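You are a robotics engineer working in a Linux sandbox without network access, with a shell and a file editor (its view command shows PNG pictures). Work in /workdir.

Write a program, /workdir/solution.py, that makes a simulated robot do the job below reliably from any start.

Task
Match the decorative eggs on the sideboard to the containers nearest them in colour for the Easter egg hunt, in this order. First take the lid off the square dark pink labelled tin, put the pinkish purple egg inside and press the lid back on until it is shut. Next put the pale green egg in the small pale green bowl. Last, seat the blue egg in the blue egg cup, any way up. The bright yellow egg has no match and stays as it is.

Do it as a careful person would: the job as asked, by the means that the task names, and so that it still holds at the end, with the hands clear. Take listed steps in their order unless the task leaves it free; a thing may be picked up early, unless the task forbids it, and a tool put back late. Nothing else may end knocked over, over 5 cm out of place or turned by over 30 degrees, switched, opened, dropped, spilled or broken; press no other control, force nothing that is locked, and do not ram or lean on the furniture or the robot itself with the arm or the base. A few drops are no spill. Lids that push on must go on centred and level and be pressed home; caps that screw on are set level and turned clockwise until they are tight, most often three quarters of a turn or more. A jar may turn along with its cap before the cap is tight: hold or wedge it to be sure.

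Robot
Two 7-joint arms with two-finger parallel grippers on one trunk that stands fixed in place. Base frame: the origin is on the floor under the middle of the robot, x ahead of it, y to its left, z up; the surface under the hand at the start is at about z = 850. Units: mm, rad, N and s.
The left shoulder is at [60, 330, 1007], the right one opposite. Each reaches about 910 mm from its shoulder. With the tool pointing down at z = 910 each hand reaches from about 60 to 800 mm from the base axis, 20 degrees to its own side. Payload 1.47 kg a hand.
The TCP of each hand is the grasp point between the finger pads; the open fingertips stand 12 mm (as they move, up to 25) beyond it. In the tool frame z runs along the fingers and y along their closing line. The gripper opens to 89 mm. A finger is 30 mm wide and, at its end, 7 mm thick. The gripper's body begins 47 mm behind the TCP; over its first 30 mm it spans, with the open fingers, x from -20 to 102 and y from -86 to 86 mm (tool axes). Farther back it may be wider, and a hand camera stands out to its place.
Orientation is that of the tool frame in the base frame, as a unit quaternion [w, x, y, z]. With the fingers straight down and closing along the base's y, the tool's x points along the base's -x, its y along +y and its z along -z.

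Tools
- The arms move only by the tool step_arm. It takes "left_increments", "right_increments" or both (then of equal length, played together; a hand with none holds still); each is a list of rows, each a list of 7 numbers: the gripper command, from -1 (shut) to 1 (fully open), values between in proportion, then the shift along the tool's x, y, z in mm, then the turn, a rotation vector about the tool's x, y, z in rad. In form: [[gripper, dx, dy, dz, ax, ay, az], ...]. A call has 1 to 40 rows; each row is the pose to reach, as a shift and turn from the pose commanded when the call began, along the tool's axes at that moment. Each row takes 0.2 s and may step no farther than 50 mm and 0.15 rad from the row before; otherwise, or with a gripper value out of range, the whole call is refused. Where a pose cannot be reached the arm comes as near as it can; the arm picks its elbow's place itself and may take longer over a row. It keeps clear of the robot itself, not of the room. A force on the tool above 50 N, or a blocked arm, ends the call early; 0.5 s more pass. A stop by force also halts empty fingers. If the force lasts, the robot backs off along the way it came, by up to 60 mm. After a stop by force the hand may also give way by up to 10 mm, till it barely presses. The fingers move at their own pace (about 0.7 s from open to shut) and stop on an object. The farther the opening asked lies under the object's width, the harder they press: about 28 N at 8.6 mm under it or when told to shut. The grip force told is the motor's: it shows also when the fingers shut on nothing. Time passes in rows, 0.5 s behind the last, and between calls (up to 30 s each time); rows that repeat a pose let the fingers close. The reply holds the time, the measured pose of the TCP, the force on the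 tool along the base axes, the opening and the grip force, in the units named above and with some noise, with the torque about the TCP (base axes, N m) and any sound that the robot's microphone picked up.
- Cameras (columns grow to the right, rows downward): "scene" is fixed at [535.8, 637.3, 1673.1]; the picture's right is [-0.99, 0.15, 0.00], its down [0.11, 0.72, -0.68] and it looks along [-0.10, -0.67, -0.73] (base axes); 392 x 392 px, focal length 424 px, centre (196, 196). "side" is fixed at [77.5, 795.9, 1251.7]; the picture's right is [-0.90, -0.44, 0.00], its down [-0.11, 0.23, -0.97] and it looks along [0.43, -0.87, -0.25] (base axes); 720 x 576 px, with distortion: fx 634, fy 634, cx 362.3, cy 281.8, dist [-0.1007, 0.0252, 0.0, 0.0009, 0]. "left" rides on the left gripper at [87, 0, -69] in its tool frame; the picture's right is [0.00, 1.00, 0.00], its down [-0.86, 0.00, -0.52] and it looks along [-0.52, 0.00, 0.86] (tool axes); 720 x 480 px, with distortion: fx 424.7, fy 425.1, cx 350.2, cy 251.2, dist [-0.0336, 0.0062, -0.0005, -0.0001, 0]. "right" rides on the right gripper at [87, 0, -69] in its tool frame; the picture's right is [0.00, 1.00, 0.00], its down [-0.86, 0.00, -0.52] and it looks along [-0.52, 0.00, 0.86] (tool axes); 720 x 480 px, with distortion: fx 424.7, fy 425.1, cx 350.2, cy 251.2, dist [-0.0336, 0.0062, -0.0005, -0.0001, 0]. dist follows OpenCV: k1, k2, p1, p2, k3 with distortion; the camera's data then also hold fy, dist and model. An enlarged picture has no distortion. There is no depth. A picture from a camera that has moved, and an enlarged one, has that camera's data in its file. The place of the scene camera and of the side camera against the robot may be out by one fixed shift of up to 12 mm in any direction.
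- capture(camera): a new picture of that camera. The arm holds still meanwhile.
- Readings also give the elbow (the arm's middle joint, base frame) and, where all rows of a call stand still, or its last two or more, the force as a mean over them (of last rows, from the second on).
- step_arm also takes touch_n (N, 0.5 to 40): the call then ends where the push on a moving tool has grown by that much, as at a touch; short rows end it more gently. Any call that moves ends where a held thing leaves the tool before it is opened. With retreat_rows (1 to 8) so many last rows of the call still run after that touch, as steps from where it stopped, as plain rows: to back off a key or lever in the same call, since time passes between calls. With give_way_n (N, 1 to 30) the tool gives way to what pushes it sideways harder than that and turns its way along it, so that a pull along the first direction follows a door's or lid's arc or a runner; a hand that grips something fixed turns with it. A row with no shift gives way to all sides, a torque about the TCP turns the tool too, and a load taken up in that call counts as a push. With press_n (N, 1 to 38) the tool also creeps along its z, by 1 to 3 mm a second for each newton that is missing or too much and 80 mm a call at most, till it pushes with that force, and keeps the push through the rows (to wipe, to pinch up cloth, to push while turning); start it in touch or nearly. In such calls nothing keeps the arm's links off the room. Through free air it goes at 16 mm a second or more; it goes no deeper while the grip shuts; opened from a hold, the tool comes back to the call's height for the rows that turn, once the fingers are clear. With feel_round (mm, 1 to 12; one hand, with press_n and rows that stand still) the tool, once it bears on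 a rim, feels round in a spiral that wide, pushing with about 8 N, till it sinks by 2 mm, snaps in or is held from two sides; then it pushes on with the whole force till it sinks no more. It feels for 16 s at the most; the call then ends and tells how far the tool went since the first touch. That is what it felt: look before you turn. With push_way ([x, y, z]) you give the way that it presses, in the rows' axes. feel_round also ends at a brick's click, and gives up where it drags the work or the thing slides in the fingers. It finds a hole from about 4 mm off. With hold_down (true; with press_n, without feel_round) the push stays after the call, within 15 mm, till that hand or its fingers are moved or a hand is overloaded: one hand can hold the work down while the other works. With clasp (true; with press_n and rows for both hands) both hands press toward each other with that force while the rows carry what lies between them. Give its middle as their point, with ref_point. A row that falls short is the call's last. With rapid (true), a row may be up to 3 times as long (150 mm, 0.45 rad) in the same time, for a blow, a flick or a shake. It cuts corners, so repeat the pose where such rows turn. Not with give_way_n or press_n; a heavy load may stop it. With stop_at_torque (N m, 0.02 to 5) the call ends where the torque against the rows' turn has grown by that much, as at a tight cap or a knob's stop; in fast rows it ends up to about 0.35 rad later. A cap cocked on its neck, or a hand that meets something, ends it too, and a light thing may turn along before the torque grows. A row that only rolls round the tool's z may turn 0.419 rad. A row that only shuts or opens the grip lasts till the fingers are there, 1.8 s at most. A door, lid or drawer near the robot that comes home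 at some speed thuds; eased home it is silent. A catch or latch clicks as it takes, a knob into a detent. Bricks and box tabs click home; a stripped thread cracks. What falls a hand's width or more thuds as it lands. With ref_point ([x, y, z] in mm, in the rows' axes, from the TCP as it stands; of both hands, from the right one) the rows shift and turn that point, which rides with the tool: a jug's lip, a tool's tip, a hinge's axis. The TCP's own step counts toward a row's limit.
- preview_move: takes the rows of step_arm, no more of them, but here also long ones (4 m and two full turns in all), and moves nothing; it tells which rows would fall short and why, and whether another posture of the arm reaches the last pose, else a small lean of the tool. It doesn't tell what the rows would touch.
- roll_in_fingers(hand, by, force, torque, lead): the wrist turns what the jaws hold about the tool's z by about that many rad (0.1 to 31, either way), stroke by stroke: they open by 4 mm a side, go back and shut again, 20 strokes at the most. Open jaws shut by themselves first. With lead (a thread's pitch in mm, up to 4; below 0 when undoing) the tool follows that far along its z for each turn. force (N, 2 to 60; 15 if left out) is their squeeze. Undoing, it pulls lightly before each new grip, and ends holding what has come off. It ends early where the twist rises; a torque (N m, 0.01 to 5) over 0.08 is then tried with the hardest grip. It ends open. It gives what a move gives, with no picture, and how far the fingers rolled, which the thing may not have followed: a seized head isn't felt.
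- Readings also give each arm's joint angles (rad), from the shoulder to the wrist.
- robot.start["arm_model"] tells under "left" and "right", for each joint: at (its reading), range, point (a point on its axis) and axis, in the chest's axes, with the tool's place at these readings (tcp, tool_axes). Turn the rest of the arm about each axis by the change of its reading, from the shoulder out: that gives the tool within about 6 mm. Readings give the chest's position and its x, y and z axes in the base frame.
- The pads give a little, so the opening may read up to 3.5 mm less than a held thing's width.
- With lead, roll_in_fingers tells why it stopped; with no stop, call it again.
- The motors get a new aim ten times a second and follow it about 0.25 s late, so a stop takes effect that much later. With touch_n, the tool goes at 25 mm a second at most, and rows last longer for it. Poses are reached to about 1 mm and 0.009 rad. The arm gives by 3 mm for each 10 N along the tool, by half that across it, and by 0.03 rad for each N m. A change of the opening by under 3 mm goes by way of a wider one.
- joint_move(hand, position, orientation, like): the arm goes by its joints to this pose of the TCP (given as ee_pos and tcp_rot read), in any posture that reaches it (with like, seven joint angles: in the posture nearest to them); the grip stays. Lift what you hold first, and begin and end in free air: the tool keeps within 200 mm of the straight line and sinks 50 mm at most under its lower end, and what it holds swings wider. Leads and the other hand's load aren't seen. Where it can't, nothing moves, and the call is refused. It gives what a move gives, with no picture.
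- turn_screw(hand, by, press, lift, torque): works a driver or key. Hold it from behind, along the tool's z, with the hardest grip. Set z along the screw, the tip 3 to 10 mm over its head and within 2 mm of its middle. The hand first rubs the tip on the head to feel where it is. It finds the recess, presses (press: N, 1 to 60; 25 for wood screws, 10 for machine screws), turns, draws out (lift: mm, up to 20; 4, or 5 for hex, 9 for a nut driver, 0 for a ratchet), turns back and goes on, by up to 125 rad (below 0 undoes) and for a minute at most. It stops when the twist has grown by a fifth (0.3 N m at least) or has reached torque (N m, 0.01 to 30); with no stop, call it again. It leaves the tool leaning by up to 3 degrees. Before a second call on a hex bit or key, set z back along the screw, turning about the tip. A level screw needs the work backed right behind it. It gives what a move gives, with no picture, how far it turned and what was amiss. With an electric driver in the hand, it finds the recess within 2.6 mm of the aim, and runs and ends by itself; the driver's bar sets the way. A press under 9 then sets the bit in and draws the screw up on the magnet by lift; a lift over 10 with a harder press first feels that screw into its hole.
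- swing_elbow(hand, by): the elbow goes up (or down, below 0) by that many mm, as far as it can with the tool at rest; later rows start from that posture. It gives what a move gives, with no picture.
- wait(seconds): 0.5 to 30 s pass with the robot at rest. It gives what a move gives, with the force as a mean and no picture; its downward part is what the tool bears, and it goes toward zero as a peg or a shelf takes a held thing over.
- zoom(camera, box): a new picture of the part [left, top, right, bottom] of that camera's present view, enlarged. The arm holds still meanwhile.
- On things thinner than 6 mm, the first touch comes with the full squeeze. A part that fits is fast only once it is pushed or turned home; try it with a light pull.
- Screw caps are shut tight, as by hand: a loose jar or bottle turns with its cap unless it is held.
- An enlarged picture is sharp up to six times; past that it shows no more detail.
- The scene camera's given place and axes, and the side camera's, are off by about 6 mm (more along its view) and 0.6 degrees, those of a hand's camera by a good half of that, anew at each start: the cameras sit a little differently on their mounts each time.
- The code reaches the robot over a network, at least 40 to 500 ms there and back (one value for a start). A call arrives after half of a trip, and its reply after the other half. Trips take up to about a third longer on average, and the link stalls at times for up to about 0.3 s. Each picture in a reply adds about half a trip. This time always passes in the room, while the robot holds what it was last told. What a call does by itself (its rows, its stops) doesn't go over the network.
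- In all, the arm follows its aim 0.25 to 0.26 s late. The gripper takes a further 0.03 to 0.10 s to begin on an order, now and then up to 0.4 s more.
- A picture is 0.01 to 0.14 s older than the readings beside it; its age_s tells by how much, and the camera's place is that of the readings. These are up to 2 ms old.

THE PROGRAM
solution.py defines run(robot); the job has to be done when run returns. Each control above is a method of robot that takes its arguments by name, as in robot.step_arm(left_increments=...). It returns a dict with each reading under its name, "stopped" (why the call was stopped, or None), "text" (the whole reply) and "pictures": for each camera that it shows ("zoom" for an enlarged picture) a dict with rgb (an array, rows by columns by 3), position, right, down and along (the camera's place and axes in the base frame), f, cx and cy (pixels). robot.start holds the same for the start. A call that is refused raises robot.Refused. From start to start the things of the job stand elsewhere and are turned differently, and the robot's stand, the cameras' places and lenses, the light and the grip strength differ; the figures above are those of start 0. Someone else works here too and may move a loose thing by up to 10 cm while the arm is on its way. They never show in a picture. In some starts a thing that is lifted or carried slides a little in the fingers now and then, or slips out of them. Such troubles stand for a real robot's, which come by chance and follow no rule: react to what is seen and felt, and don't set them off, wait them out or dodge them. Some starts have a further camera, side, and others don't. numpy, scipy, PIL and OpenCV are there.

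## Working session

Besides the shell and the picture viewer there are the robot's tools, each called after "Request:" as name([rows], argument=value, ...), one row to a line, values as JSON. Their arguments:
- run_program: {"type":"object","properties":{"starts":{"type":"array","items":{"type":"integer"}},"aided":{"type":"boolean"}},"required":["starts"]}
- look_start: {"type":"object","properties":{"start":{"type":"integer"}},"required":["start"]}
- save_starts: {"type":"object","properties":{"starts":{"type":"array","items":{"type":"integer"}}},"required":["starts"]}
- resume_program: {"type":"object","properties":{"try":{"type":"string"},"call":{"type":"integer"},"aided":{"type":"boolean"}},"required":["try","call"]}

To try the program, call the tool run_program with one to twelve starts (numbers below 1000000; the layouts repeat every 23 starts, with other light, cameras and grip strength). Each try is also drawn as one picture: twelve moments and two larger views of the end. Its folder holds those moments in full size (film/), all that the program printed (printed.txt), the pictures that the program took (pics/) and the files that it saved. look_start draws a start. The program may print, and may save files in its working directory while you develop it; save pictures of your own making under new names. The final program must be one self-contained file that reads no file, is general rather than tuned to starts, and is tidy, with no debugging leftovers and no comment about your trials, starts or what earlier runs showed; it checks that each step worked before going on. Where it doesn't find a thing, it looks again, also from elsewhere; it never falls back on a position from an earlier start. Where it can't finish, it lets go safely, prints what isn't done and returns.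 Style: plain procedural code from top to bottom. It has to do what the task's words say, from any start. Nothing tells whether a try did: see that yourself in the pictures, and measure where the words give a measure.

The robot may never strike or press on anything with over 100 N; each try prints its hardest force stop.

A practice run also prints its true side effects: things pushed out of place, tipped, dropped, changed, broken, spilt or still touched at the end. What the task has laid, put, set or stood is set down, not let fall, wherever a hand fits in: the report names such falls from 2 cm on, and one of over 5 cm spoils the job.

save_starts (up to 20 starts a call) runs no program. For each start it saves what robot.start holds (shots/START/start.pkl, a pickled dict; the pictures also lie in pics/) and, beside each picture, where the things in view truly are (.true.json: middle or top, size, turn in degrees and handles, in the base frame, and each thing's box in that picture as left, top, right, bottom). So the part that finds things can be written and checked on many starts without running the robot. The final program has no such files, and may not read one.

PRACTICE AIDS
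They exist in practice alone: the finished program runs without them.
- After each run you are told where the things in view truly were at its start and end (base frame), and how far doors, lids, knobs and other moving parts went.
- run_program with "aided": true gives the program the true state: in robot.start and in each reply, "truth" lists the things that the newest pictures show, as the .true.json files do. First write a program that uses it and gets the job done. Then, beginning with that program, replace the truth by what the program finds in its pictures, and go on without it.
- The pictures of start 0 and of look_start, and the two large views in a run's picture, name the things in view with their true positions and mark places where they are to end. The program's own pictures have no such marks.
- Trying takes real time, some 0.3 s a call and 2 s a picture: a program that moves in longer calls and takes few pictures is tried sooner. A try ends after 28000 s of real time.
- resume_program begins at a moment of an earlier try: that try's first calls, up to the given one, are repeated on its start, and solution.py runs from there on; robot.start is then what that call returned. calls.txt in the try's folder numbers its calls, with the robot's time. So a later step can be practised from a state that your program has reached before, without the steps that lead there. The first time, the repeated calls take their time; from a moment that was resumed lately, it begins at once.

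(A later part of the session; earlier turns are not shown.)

Request:
run_program(starts=[110652,124317,303947,846558,661978,899631,814364,117321,152796,321914,498029,134581])

```text
start 110652: the program ran to its end; ended at 253 s after 141 calls; force stops 0; side effects: none; picture: runs/039_start110652/film.png
truly, at the start (base frame, mm): tea tin middle [477.0, -136.0, 906.0], turned 66.0 degrees; decorative egg middle [443.0, 200.0, 868.0], turned -180.0 degrees; decorative egg middle [600.0, -182.0, 872.0], turned 108.0 degrees; small bowl middle [684.0, 158.0, 873.0], turned -88.0 degrees; decorative egg middle [513.0, 100.0, 868.0], turned -180.0 degrees; egg cup middle [539.0, -25.0, 881.0], turned -9.0 degrees; lid middle [477.0, -136.0, 957.0], turned 66.0 degrees; teapot lid middle [536.0, 397.0, 979.0], turned -120.0 degrees; table lamp switch middle [494.0, -420.0, 942.0], slid to -0.0 (shut 0.0, open 2.0)
truly, at the end (base frame, mm): tea tin middle [477.0, -137.0, 906.0], turned 66.0 degrees; decorative egg middle [467.0, -136.0, 872.0], turned -155.0 degrees; decorative egg middle [690.0, 138.0, 873.0], turned -118.0 degrees; small bowl middle [684.0, 158.0, 873.0], turned -88.0 degrees; decorative egg middle [539.0, -25.0, 904.0], turned -141.0 degrees; egg cup middle [539.0, -25.0, 881.0], turned -9.0 degrees; lid middle [477.0, -137.0, 957.0], turned 67.0 degrees
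truly, parts that move: table lamp switch slides from 0 (shut) to 2 (open) mm: -0 at the start, -0 to -0 on the way, -0 at the end; top right sideboard drawer slides from 0 (shut) to 338 (open) mm: 0 at the start, 0 to 0 on the way, 0 at the end; top left sideboard drawer slides from 0 (shut) to 338 (open) mm: 0 at the start, 0 to 0 on the way, 0 at the end

start 124317: the program ran to its end; ended at 387 s after 196 calls; force stops 0; side effects: none; picture: runs/039_start124317/film.png
truly, at the start (base frame, mm): tea tin middle [564.0, -181.0, 906.0], turned 112.0 degrees; decorative egg middle [343.0, 150.0, 868.0], turned 180.0 degrees; decorative egg middle [667.0, -141.0, 866.0], turned 80.0 degrees; small bowl middle [562.0, 95.0, 873.0], turned -137.0 degrees; decorative egg middle [413.0, 50.0, 868.0], turned 180.0 degrees; egg cup middle [319.0, -2.0, 881.0], turned -38.0 degrees; teapot lid middle [436.0, 347.0, 979.0], turned -120.0 degrees; lid middle [564.0, -181.0, 957.0], turned 112.0 degrees; table lamp switch middle [394.0, -470.0, 942.0], slid to -0.0 (shut 0.0, open 2.0); table lamp middle [478.0, -470.0, 1060.0], turned -90.0 degrees; teapot middle [438.0, 350.0, 909.0], turned -120.0 degrees; decorative egg middle [603.0, -40.0, 875.0], turned 180.0 degrees
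truly, at the end (base frame, mm): tea tin middle [566.0, -218.0, 906.0], turned 112.0 degrees; decorative egg middle [558.0, -209.0, 872.0], turned 164.0 degrees; decorative egg middle [582.0, 80.0, 873.0], turned -6.0 degrees; small bowl middle [562.0, 95.0, 873.0], turned -137.0 degrees; decorative egg middle [321.0, -2.0, 906.0], turned 100.0 degrees; egg cup middle [319.0, -2.0, 881.0], turned -38.0 degrees; teapot lid middle [436.0, 347.0, 979.0], turned -120.0 degrees; table lamp switch middle [394.0, -470.0, 942.0], slid to -0.0 (shut 0.0, open 2.0); teapot middle [438.0, 350.0, 909.0], turned -120.0 degrees
truly, parts that move: table lamp switch slides from 0 (shut) to 2 (open) mm: -0 at the start, -0 to -0 on the way, -0 at the end; kettle switch turns from 0 (shut) to 14 (open) degrees: 0 at the start, 0 to 0 on the way, 0 at the end; kettle lid turns from 0 (shut) to 82 (open) degrees: -0 at the start, -0 to -0 on the way, -0 at the end; top left sideboard drawer slides from 0 (shut) to 338 (open) mm: 0 at the start, 0 to 0 on the way, 0 at the end; top right sideboard drawer slides from 0 (shut) to 338 (open) mm: 0 at the start, 0 to 0 on the way, 0 at the end

start 303947: the program ran to its end; ended at 386 s after 187 calls; force stops 0; side effects: none; picture: runs/039_start303947/film.png
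truly, at the start (base frame, mm): tea tin middle [564.0, -181.0, 906.0], turned 112.0 degrees; decorative egg middle [343.0, 150.0, 868.0], turned 180.0 degrees; decorative egg middle [667.0, -141.0, 866.0], turned 80.0 degrees; small bowl middle [562.0, 95.0, 873.0], turned -137.0 degrees; decorative egg middle [413.0, 50.0, 868.0], turned 180.0 degrees; egg cup middle [319.0, -2.0, 881.0], turned -38.0 degrees; teapot lid middle [436.0, 347.0, 979.0], turned -120.0 degrees; teapot middle [438.0, 350.0, 909.0], turned -120.0 degrees; lid middle [564.0, -181.0, 957.0], turned 112.0 degrees; table lamp switch middle [394.0, -470.0, 942.0], slid to -0.0 (shut 0.0, open 2.0); decorative egg middle [603.0, -40.0, 875.0], turned 180.0 degrees; table lamp middle [478.0, -470.0, 1060.0], turned -90.0 degrees
truly, at the end (base frame, mm): tea tin middle [545.0, -216.0, 906.0], turned 111.0 degrees; decorative egg middle [537.0, -212.0, 872.0], turned 159.0 degrees; decorative egg middle [563.0, 85.0, 873.0], turned 135.0 degrees; small bowl middle [562.0, 95.0, 873.0], turned -137.0 degrees; decorative egg middle [319.0, -2.0, 904.0], turned 130.0 degrees; egg cup middle [319.0, -2.0, 881.0], turned -38.0 degrees; teapot lid middle [436.0, 347.0, 979.0], turned -120.0 degrees; table lamp switch middle [394.0, -470.0, 942.0], slid to -0.0 (shut 0.0, open 2.0); lid middle [545.0, -216.0, 957.0], turned 111.0 degrees; teapot middle [438.0, 350.0, 909.0], turned -120.0 degrees
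truly, parts that move: table lamp switch slides from 0 (shut) to 2 (open) mm: -0 at the start, -0 to -0 on the way, -0 at the end; top right sideboard drawer slides from 0 (shut) to 338 (open) mm: 0 at the start, 0 to 0 on the way, 0 at the end; top left sideboard drawer slides from 0 (shut) to 338 (open) mm: 0 at the start, 0 to 0 on the way, 0 at the end

start 846558: the program ran to its end; ended at 267 s after 145 calls; force stops 0; side effects: none; picture: runs/039_start846558/film.png
truly, at the start (base frame, mm): tea tin middle [372.0, -190.0, 906.0], turned 28.0 degrees; decorative egg middle [393.0, 200.0, 868.0], turned 180.0 degrees; decorative egg middle [582.0, -16.0, 872.0], turned 107.0 degrees; small bowl middle [610.0, 157.0, 873.0], turned -98.0 degrees; decorative egg middle [463.0, 100.0, 868.0], turned 180.0 degrees; egg cup middle [327.0, 86.0, 881.0], turned -27.0 degrees; lid middle [372.0, -190.0, 957.0], turned 28.0 degrees; table lamp switch middle [444.0, -420.0, 942.0], slid to -0.0 (shut 0.0, open 2.0); table lamp middle [528.0, -420.0, 1060.0], turned -90.0 degrees
truly, at the end (base frame, mm): tea tin middle [373.0, -190.0, 906.0], turned 28.0 degrees; decorative egg middle [389.0, -188.0, 873.0], turned 173.0 degrees; decorative egg middle [623.0, 181.0, 874.0], turned 143.0 degrees; small bowl middle [610.0, 157.0, 873.0], turned -98.0 degrees; decorative egg middle [326.0, 85.0, 906.0], turned 122.0 degrees; egg cup middle [327.0, 86.0, 881.0], turned -27.0 degrees; lid middle [373.0, -190.0, 957.0], turned 118.0 degrees; teapot lid middle [486.0, 397.0, 979.0], turned -120.0 degrees; table lamp switch middle [444.0, -420.0, 942.0], slid to -0.0 (shut 0.0, open 2.0)
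truly, parts that move: table lamp switch slides from 0 (shut) to 2 (open) mm: -0 at the start, -0 to -0 on the way, -0 at the end; top right sideboard drawer slides from 0 (shut) to 338 (open) mm: 0 at the start, 0 to 0 on the way, 0 at the end; top left sideboard drawer slides from 0 (shut) to 338 (open) mm: 0 at the start, 0 to 0 on the way, 0 at the end

start 661978: the program ran to its end; ended at 260 s after 138 calls; force stops 0; side effects: none; picture: runs/039_start661978/film.png
truly, at the start (base frame, mm): tea tin middle [365.0, -206.0, 906.0], turned 111.0 degrees; decorative egg middle [393.0, 150.0, 868.0], turned 180.0 degrees; decorative egg middle [574.0, -71.0, 872.0], turned -161.0 degrees; small bowl middle [586.0, 66.0, 873.0], turned 179.0 degrees; decorative egg middle [463.0, 50.0, 868.0], turned 180.0 degrees; egg cup middle [341.0, -95.0, 881.0], turned -120.0 degrees; lid middle [365.0, -206.0, 957.0], turned 111.0 degrees; table lamp switch middle [444.0, -470.0, 942.0], slid to -0.0 (shut 0.0, open 2.0); table lamp middle [528.0, -470.0, 1060.0], turned -90.0 degrees; teapot lid middle [486.0, 347.0, 979.0], turned -120.0 degrees
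truly, at the end (base frame, mm): tea tin middle [368.0, -203.0, 906.0], turned 111.0 degrees; decorative egg middle [377.0, -199.0, 872.0], turned 159.0 degrees; decorative egg middle [582.0, 66.0, 878.0], turned 154.0 degrees; small bowl middle [586.0, 66.0, 873.0], turned 179.0 degrees; decorative egg middle [339.0, -96.0, 905.0], turned 137.0 degrees; egg cup middle [341.0, -95.0, 881.0], turned -120.0 degrees; lid middle [368.0, -203.0, 957.0], turned 20.0 degrees; teapot lid middle [486.0, 347.0, 979.0], turned -120.0 degrees
truly, parts that move: table lamp switch slides from 0 (shut) to 2 (open) mm: -0 at the start, -0 to -0 on the way, -0 at the end; top right sideboard drawer slides from 0 (shut) to 338 (open) mm: 0 at the start, 0 to 0 on the way, 0 at the end; top left sideboard drawer slides from 0 (shut) to 338 (open) mm: 0 at the start, 0 to 0 on the way, 0 at the end

start 899631: the program ran to its end; ended at 244 s after 140 calls; force stops 0; side effects: none; picture: runs/039_start899631/film.png
truly, at the start (base frame, mm): tea tin middle [352.0, -153.0, 906.0], turned -117.0 degrees; decorative egg middle [393.0, 250.0, 868.0], turned 180.0 degrees; decorative egg middle [507.0, -207.0, 872.0], turned -83.0 degrees; small bowl middle [618.0, 175.0, 873.0], turned -97.0 degrees; decorative egg middle [463.0, 150.0, 868.0], turned 180.0 degrees; egg cup middle [527.0, -33.0, 881.0], turned 131.0 degrees; lid middle [352.0, -153.0, 957.0], turned -117.0 degrees; table lamp switch middle [444.0, -370.0, 942.0], slid to -0.0 (shut 0.0, open 2.0); table lamp middle [528.0, -370.0, 1060.0], turned -90.0 degrees; teapot lid middle [486.0, 447.0, 979.0], turned -120.0 degrees; decorative egg middle [653.0, 60.0, 875.0], turned 180.0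 degrees; teapot middle [488.0, 450.0, 909.0], turned -120.0 degrees
truly, at the end (base frame, mm): tea tin middle [352.0, -153.0, 906.0], turned -117.0 degrees; decorative egg middle [359.0, -167.0, 872.0], turned 101.0 degrees; decorative egg middle [611.0, 154.0, 873.0], turned 6.0 degrees; small bowl middle [618.0, 175.0, 873.0], turned -97.0 degrees; decorative egg middle [529.0, -34.0, 905.0], turned 164.0 degrees; egg cup middle [527.0, -33.0, 881.0], turned 131.0 degrees; lid middle [352.0, -153.0, 957.0], turned -117.0 degrees; table lamp switch middle [444.0, -370.0, 942.0], slid to -0.0 (shut 0.0, open 2.0)
truly, parts that move: table lamp switch slides from 0 (shut) to 2 (open) mm: -0 at the start, -0 to -0 on the way, -0 at the end; top right sideboard drawer slides from 0 (shut) to 338 (open) mm: 0 at the start, 0 to 0 on the way, 0 at the end; top left sideboard drawer slides from 0 (shut) to 338 (open) mm: 0 at the start, 0 to 0 on the way, 0 at the end; kettle switch turns from 0 (shut) to 14 (open) degrees: 0 at the start, 0 to 0 on the way, 0 at the end

start 814364: the program ran to its end; ended at 260 s after 140 calls; force stops 0; side effects: none; picture: runs/039_start814364/film.png
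truly, at the start (base frame, mm): tea tin middle [346.0, -154.0, 906.0], turned -83.0 degrees; decorative egg middle [343.0, 200.0, 868.0], turned 180.0 degrees; decorative egg middle [498.0, -67.0, 872.0], turned -94.0 degrees; small bowl middle [579.0, 138.0, 873.0], turned -13.0 degrees; decorative egg middle [413.0, 100.0, 868.0], turned 180.0 degrees; egg cup middle [478.0, -156.0, 881.0], turned 17.0 degrees; lid middle [346.0, -154.0, 957.0], turned -83.0 degrees; table lamp switch middle [394.0, -420.0, 942.0], slid to -0.0 (shut 0.0, open 2.0); teapot lid middle [436.0, 397.0, 979.0], turned -120.0 degrees; table lamp middle [478.0, -420.0, 1060.0], turned -90.0 degrees; teapot middle [438.0, 400.0, 909.0], turned -120.0 degrees; decorative egg middle [603.0, 10.0, 875.0], turned 180.0 degrees
truly, at the end (base frame, mm): tea tin middle [349.0, -152.0, 906.0], turned -83.0 degrees; decorative egg middle [348.0, -139.0, 872.0], turned 175.0 degrees; decorative egg middle [579.0, 111.0, 874.0], turned -7.0 degrees; small bowl middle [579.0, 138.0, 873.0], turned -13.0 degrees; decorative egg middle [478.0, -157.0, 905.0], turned 167.0 degrees; egg cup middle [478.0, -156.0, 881.0], turned 17.0 degrees; lid middle [349.0, -152.0, 957.0], turned 7.0 degrees; teapot lid middle [436.0, 397.0, 979.0], turned -120.0 degrees; table lamp switch middle [394.0, -420.0, 942.0], slid to -0.0 (shut 0.0, open 2.0)
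truly, parts that move: table lamp switch slides from 0 (shut) to 2 (open) mm: -0 at the start, -0 to -0 on the way, -0 at the end; top right sideboard drawer slides from 0 (shut) to 338 (open) mm: 0 at the start, 0 to 0 on the way, 0 at the end; top left sideboard drawer slides from 0 (shut) to 338 (open) mm: 0 at the start, 0 to 0 on the way, 0 at the end

start 117321: the program ran to its end; ended at 264 s after 149 calls; force stops 0; side effects: none; picture: runs/039_start117321/film.png
truly, at the start (base frame, mm): tea tin middle [381.0, -122.0, 906.0], turned -82.0 degrees; decorative egg middle [393.0, 200.0, 868.0], turned 180.0 degrees; decorative egg middle [493.0, -38.0, 872.0], turned 142.0 degrees; small bowl middle [660.0, 133.0, 873.0], turned -24.0 degrees; decorative egg middle [463.0, 100.0, 868.0], turned 180.0 degrees; egg cup middle [336.0, -243.0, 881.0], turned -138.0 degrees; lid middle [381.0, -122.0, 957.0], turned -82.0 degrees; teapot lid middle [486.0, 397.0, 979.0], turned -120.0 degrees; table lamp switch middle [444.0, -420.0, 942.0], slid to -0.0 (shut 0.0, open 2.0); teapot middle [488.0, 400.0, 909.0], turned -120.0 degrees; table lamp middle [528.0, -420.0, 1060.0], turned -90.0 degrees; decorative egg middle [653.0, 10.0, 875.0], turned 180.0 degrees
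truly, at the end (base frame, mm): tea tin middle [381.0, -122.0, 906.0], turned -82.0 degrees; decorative egg middle [385.0, -120.0, 872.0], turned 132.0 degrees; decorative egg middle [665.0, 161.0, 874.0], turned 157.0 degrees; small bowl middle [660.0, 133.0, 873.0], turned -24.0 degrees; decorative egg middle [336.0, -243.0, 904.0], turned -92.0 degrees; egg cup middle [336.0, -243.0, 881.0], turned -138.0 degrees; lid middle [381.0, -122.0, 957.0], turned 99.0 degrees; teapot lid middle [486.0, 397.0, 979.0], turned -120.0 degrees; table lamp switch middle [444.0, -420.0, 942.0], slid to -0.0 (shut 0.0, open 2.0)
truly, parts that move: table lamp switch slides from 0 (shut) to 2 (open) mm: -0 at the start, -0 to -0 on the way, -0 at the end; top right sideboard drawer slides from 0 (shut) to 338 (open) mm: 0 at the start, 0 to 0 on the way, 0 at the end; top left sideboard drawer slides from 0 (shut) to 338 (open) mm: 0 at the start, 0 to 0 on the way, 0 at the end

start 152796: the program ran to its end; ended at 297 s after 141 calls; force stops 0; side effects: none; picture: runs/039_start152796/film.png
truly, at the start (base frame, mm): tea tin middle [455.0, -215.0, 906.0], turned 126.0 degrees; decorative egg middle [443.0, 150.0, 868.0], turned -180.0 degrees; decorative egg middle [687.0, -216.0, 872.0], turned -163.0 degrees; small bowl middle [653.0, 96.0, 873.0], turned 158.0 degrees; decorative egg middle [513.0, 50.0, 868.0], turned -180.0 degrees; egg cup middle [432.0, 49.0, 881.0], turned 150.0 degrees; lid middle [455.0, -215.0, 957.0], turned 126.0 degrees; teapot lid middle [536.0, 347.0, 979.0], turned -120.0 degrees; teapot middle [538.0, 350.0, 909.0], turned -120.0 degrees
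truly, at the end (base frame, mm): tea tin middle [454.0, -214.0, 906.0], turned 126.0 degrees; decorative egg middle [463.0, -204.0, 872.0], turned 168.0 degrees; decorative egg middle [635.0, 75.0, 874.0], turned -60.0 degrees; small bowl middle [653.0, 96.0, 873.0], turned 158.0 degrees; decorative egg middle [432.0, 49.0, 904.0], turned 120.0 degrees; egg cup middle [432.0, 49.0, 881.0], turned 151.0 degrees; lid middle [454.0, -214.0, 957.0], turned 126.0 degrees; teapot lid middle [536.0, 347.0, 979.0], turned -120.0 degrees
truly, parts that move: table lamp switch slides from 0 (shut) to 2 (open) mm: -0 at the start, -0 to -0 on the way, -0 at the end; top right sideboard drawer slides from 0 (shut) to 338 (open) mm: 0 at the start, 0 to 0 on the way, 0 at the end; top left sideboard drawer slides from 0 (shut) to 338 (open) mm: 0 at the start, 0 to 0 on the way, 0 at the end

start 321914: the program ran to its end; ended at 274 s after 136 calls; force stops 0; side effects: none; picture: runs/039_start321914/film.png
truly, at the start (base frame, mm): tea tin middle [461.0, -211.0, 906.0], turned -119.0 degrees; decorative egg middle [443.0, 200.0, 868.0], turned 180.0 degrees; decorative egg middle [558.0, -201.0, 872.0], turned 75.0 degrees; small bowl middle [718.0, 140.0, 873.0], turned -148.0 degrees; decorative egg middle [513.0, 100.0, 868.0], turned 180.0 degrees; egg cup middle [408.0, 102.0, 881.0], turned -37.0 degrees; lid middle [461.0, -211.0, 957.0], turned -119.0 degrees
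truly, at the end (base frame, mm): tea tin middle [461.0, -211.0, 906.0], turned -119.0 degrees; decorative egg middle [452.0, -209.0, 872.0], turned -159.0 degrees; decorative egg middle [705.0, 123.0, 873.0], turned 179.0 degrees; small bowl middle [718.0, 140.0, 873.0], turned -148.0 degrees; decorative egg middle [407.0, 100.0, 906.0], turned 120.0 degrees; egg cup middle [408.0, 102.0, 881.0], turned -37.0 degrees; lid middle [461.0, -211.0, 957.0], turned -119.0 degrees
truly, parts that move: table lamp switch slides from 0 (shut) to 2 (open) mm: -0 at the start, -0 to -0 on the way, -0 at the end; top right sideboard drawer slides from 0 (shut) to 338 (open) mm: 0 at the start, 0 to 0 on the way, 0 at the end; top left sideboard drawer slides from 0 (shut) to 338 (open) mm: 0 at the start, 0 to 0 on the way, 0 at the end

start 498029: the program ran to its end; ended at 234 s after 137 calls; force stops 0; side effects: none; picture: runs/039_start498029/film.png
truly, at the start (base frame, mm): tea tin middle [405.0, -115.0, 906.0], turned -58.0 degrees; decorative egg middle [393.0, 200.0, 868.0], turned -180.0 degrees; decorative egg middle [561.0, -249.0, 872.0], turned 67.0 degrees; small bowl middle [637.0, 148.0, 873.0], turned -113.0 degrees; decorative egg middle [463.0, 100.0, 868.0], turned -180.0 degrees; egg cup middle [544.0, -114.0, 881.0], turned -71.0 degrees; lid middle [405.0, -115.0, 957.0], turned -58.0 degrees; teapot lid middle [486.0, 397.0, 979.0], turned -120.0 degrees; table lamp switch middle [444.0, -420.0, 942.0], slid to -0.0 (shut 0.0, open 2.0); table lamp middle [528.0, -420.0, 1060.0], turned -90.0 degrees; teapot middle [488.0, 400.0, 909.0], turned -120.0 degrees
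truly, at the end (base frame, mm): tea tin middle [406.0, -114.0, 906.0], turned -57.0 degrees; decorative egg middle [402.0, -109.0, 872.0], turned 166.0 degrees; decorative egg middle [631.0, 130.0, 873.0], turned -63.0 degrees; small bowl middle [637.0, 148.0, 873.0], turned -113.0 degrees; decorative egg middle [544.0, -116.0, 906.0], turned 173.0 degrees; egg cup middle [544.0, -114.0, 881.0], turned -71.0 degrees; lid middle [406.0, -114.0, 957.0], turned -148.0 degrees; teapot lid middle [486.0, 397.0, 979.0], turned -120.0 degrees; table lamp switch middle [444.0, -420.0, 942.0], slid to -0.0 (shut 0.0, open 2.0)
truly, parts that move: table lamp switch slides from 0 (shut) to 2 (open) mm: -0 at the start, -0 to -0 on the way, -0 at the end; top right sideboard drawer slides from 0 (shut) to 338 (open) mm: 0 at the start, 0 to 0 on the way, 0 at the end; top left sideboard drawer slides from 0 (shut) to 338 (open) mm: 0 at the start, 0 to 0 on the way, 0 at the end

start 134581: the program ran to its end; ended at 349 s after 168 calls; force stops 0; side effects: none; picture: runs/039_start134581/film.png
truly, at the start (base frame, mm): tea tin middle [461.0, -202.0, 906.0], turned -143.0 degrees; decorative egg middle [443.0, 200.0, 868.0], turned 180.0 degrees; decorative egg middle [640.0, -67.0, 872.0], turned -36.0 degrees; small bowl middle [646.0, 139.0, 873.0], turned 49.0 degrees; decorative egg middle [513.0, 100.0, 868.0], turned 180.0 degrees; egg cup middle [397.0, 118.0, 881.0], turned 30.0 degrees; lid middle [461.0, -202.0, 957.0], turned -143.0 degrees; teapot lid middle [536.0, 397.0, 979.0], turned -120.0 degrees; table lamp switch middle [494.0, -420.0, 942.0], slid to -0.0 (shut 0.0, open 2.0)
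truly, at the end (base frame, mm): tea tin middle [461.0, -200.0, 906.0], turned -142.0 degrees; decorative egg middle [453.0, -200.0, 872.0], turned 177.0 degrees; decorative egg middle [630.0, 160.0, 874.0], turned 49.0 degrees; small bowl middle [646.0, 139.0, 873.0], turned 49.0 degrees; decorative egg middle [398.0, 119.0, 905.0], turned -14.0 degrees; egg cup middle [397.0, 118.0, 881.0], turned 30.0 degrees; lid middle [461.0, -200.0, 957.0], turned 128.0 degrees
truly, parts that move: table lamp switch slides from 0 (shut) to 2 (open) mm: -0 at the start, -0 to -0 on the way, -0 at the end; top right sideboard drawer slides from 0 (shut) to 338 (open) mm: 0 at the start, 0 to 0 on the way, 0 at the end; top left sideboard drawer slides from 0 (shut) to 338 (open) mm: 0 at the start, 0 to 0 on the way, 0 at the end
Trouble: the left arm has no free way.
```

View /workdir/runs/039_start134581/film.png

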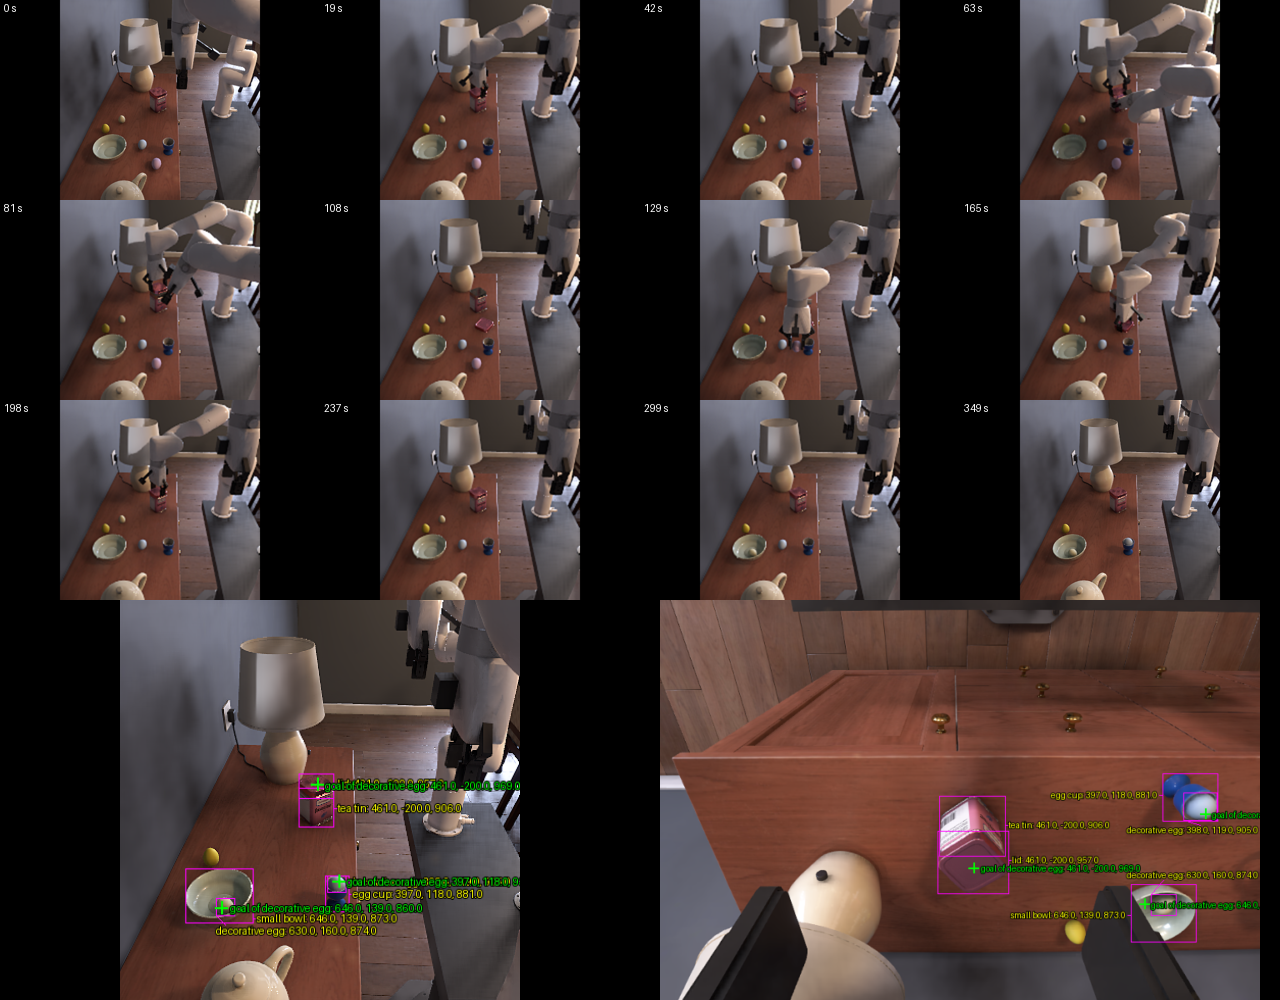

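```bash
cd /workdir; for d in runs/039_*; do echo $d $(wc -l < $d/calls.txt) "$(cat $d/printed.txt)"; done; cat runs/039_start134581/calls.txt | tr '\n' ';'; ls runs/039_start134581/pics | grep png | tr '\n' ' '; ls runs/039_start124317/pics | grep png | tr '\n' ' '
```

```text
runs/039_start110652 141 
runs/039_start117321 149 
runs/039_start124317 196 
runs/039_start134581 168 Trouble: the left arm has no free way.
runs/039_start152796 141 
runs/039_start303947 187 
runs/039_start321914 136 
runs/039_start498029 137 
runs/039_start661978 138 
runs/039_start814364 140 
runs/039_start846558 145 
runs/039_start899631 140 
1 4.1 s joint_move;2 5.7 s joint_move;3 6.0 s capture;4 6.8 s capture;5 11.7 s joint_move;6 13.9 s joint_move;7 14.3 s capture;8 16.3 s step_arm;9 18.5 s step_arm;10 20.1 s step_arm;11 21.4 s step_arm;12 23.2 s step_arm;13 24.6 s step_arm;14 26.2 s step_arm;15 30.0 s wait;16 32.2 s joint_move;17 34.1 s joint_move;18 34.5 s capture;19 35.4 s capture;20 42.1 s joint_move;21 43.6 s joint_move;22 44.1 s capture;23 46.1 s step_arm;24 48.2 s step_arm;25 49.8 s step_arm;26 51.2 s step_arm;27 52.9 s joint_move;28 54.5 s joint_move;29 56.0 s joint_move;30 57.7 s joint_move;31 59.3 s joint_move;32 62.6 s step_arm;33 64.5 s step_arm;34 67.3 s step_arm;35 69.0 s step_arm;36 71.2 s step_arm;37 74.4 s step_arm;38 76.2 s step_arm;39 77.9 s joint_move;40 79.4 s joint_move;41 81.2 s joint_move;42 83.0 s joint_move;43 84.7 s joint_move;44 86.2 s step_arm;45 87.8 s step_arm;46 88.2 s capture;47 88.9 s capture;48 92.0 s joint_move;49 94.0 s joint_move;50 98.9 s step_arm;51 101.3 s step_arm;52 103.2 s step_arm;53 103.5 s capture;54 105.6 s joint_move;55 107.4 s joint_move;56 107.7 s capture;57 108.5 s capture;58 114.3 s step_arm;59 117.0 s joint_move;60 119.0 s joint_move;61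 119.3 s capture;62 122.5 s step_arm;63 125.1 s step_arm;64 126.9 s step_arm;65 129.2 s step_arm;66 129.5 s capture;67 131.8 s joint_move;68 132.1 s capture;69 136.0 s step_arm;70 136.3 s capture;71 139.9 s step_arm;72 141.6 s step_arm;73 143.0 s step_arm;74 144.9 s step_arm;75 145.2 s capture;76 147.7 s joint_move;77 149.4 s joint_move;78 149.8 s capture;79 150.5 s capture;80 155.2 s step_arm;81 156.8 s joint_move;82 158.5 s joint_move;83 158.8 s capture;84 160.9 s step_arm;85 163.1 s step_arm;86 164.7 s step_arm;87 166.1 s step_arm;88 167.8 s step_arm;89 168.2 s capture;90 171.1 s joint_move;91 173.8 s joint_move;92 174.1 s capture;93 178.9 s step_arm;94 181.1 s step_arm;95 182.5 s step_arm;96 185.4 s step_arm;97 188.4 s step_arm;98 191.6 s step_arm;99 194.9 s step_arm;100 197.3 s step_arm;101 199.0 s step_arm;102 200.6 s step_arm;103 202.6 s step_arm;104 209.3 s step_arm;105 210.7 s step_arm;106 212.7 s step_arm;107 215.6 s step_arm;108 217.2 s step_arm;109 219.4 s step_arm;110 222.7 s step_arm;111 225.8 s step_arm;112 227.4 s step_arm;113 229.2 s step_arm;114 231.2 s step_arm;115 231.5 s capture;116 234.5 s joint_move;117 236.5 s joint_move;118 236.9 s capture;119 237.6 s capture;120 247.9 s step_arm;121 249.9 s joint_move;122 251.7 s joint_move;123 252.1 s capture;124 254.5 s step_arm;125 257.2 s step_arm;126 259.0 s step_arm;127 261.3 s step_arm;128 261.6 s capture;129 264.6 s joint_move;130 264.9 s capture;131 268.9 s step_arm;132 269.2 s capture;133 273.2 s step_arm;134 274.6 s step_arm;135 276.6 s step_arm;136 278.0 s step_arm;137 279.8 s step_arm;138 280.2 s capture;139 284.1 s joint_move;140 286.7 s joint_move;141 287.0 s capture;142 287.7 s capture;143 298.8 s step_arm;144 300.7 s joint_move;145 302.7 s joint_move;146 303.0 s capture;147 305.7 s step_arm;148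 308.4 s step_arm;149 310.2 s step_arm;150 312.4 s step_arm;151 312.8 s capture;152 319.5 s joint_move;153 319.9 s capture;154 325.2 s step_arm;155 325.5 s capture;156 327.7 s step_arm;157 331.0 s step_arm;158 332.6 s step_arm;159 334.0 s step_arm;160 336.3 s step_arm;161 336.6 s capture;162 339.3 s joint_move;163 340.9 s joint_move;164 343.2 s joint_move;165 345.5 s joint_move;166 347.8 s joint_move;167 348.1 s capture;168 348.9 s capture;000_left.png 000_right.png 000_scene.png 000_side.png 004_left.png 005_right.png 009_right.png 023_left.png 024_right.png 029_right.png 060_left.png 061_right.png 069_right.png 073_left.png 074_right.png 079_right.png 086_right.png 088_right.png 090_right.png 097_right.png 100_left.png 101_right.png 106_right.png 113_right.png 117_right.png 144_right.png 148_left.png 149_right.png 154_left.png 159_left.png 162_left.png 164_left.png 171_left.png 174_left.png 175_right.png 180_left.png 185_left.png 188_left.png 190_left.png 196_left.png 203_left.png 204_right.png 000_left.png 000_right.png 000_scene.png 000_side.png 004_left.png 005_right.png 006_left.png 007_right.png 010_left.png 014_left.png 016_left.png 019_left.png 021_left.png 024_left.png 034_right.png 073_left.png 074_right.png 084_right.png 089_left.png 090_right.png 096_right.png 102_right.png 104_right.png 106_right.png 112_right.png 116_left.png 117_right.png 124_right.png 131_right.png 134_right.png 159_right.png 163_left.png 164_right.png 167_right.png 177_right.png 181_left.png 182_right.png 187_left.png 193_left.png 195_left.png 197_left.png 204_left.png 207_left.png 208_right.png 213_left.png 218_left.png 222_left.png 224_left.png 230_left.png 234_left.png 235_right.png 
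```

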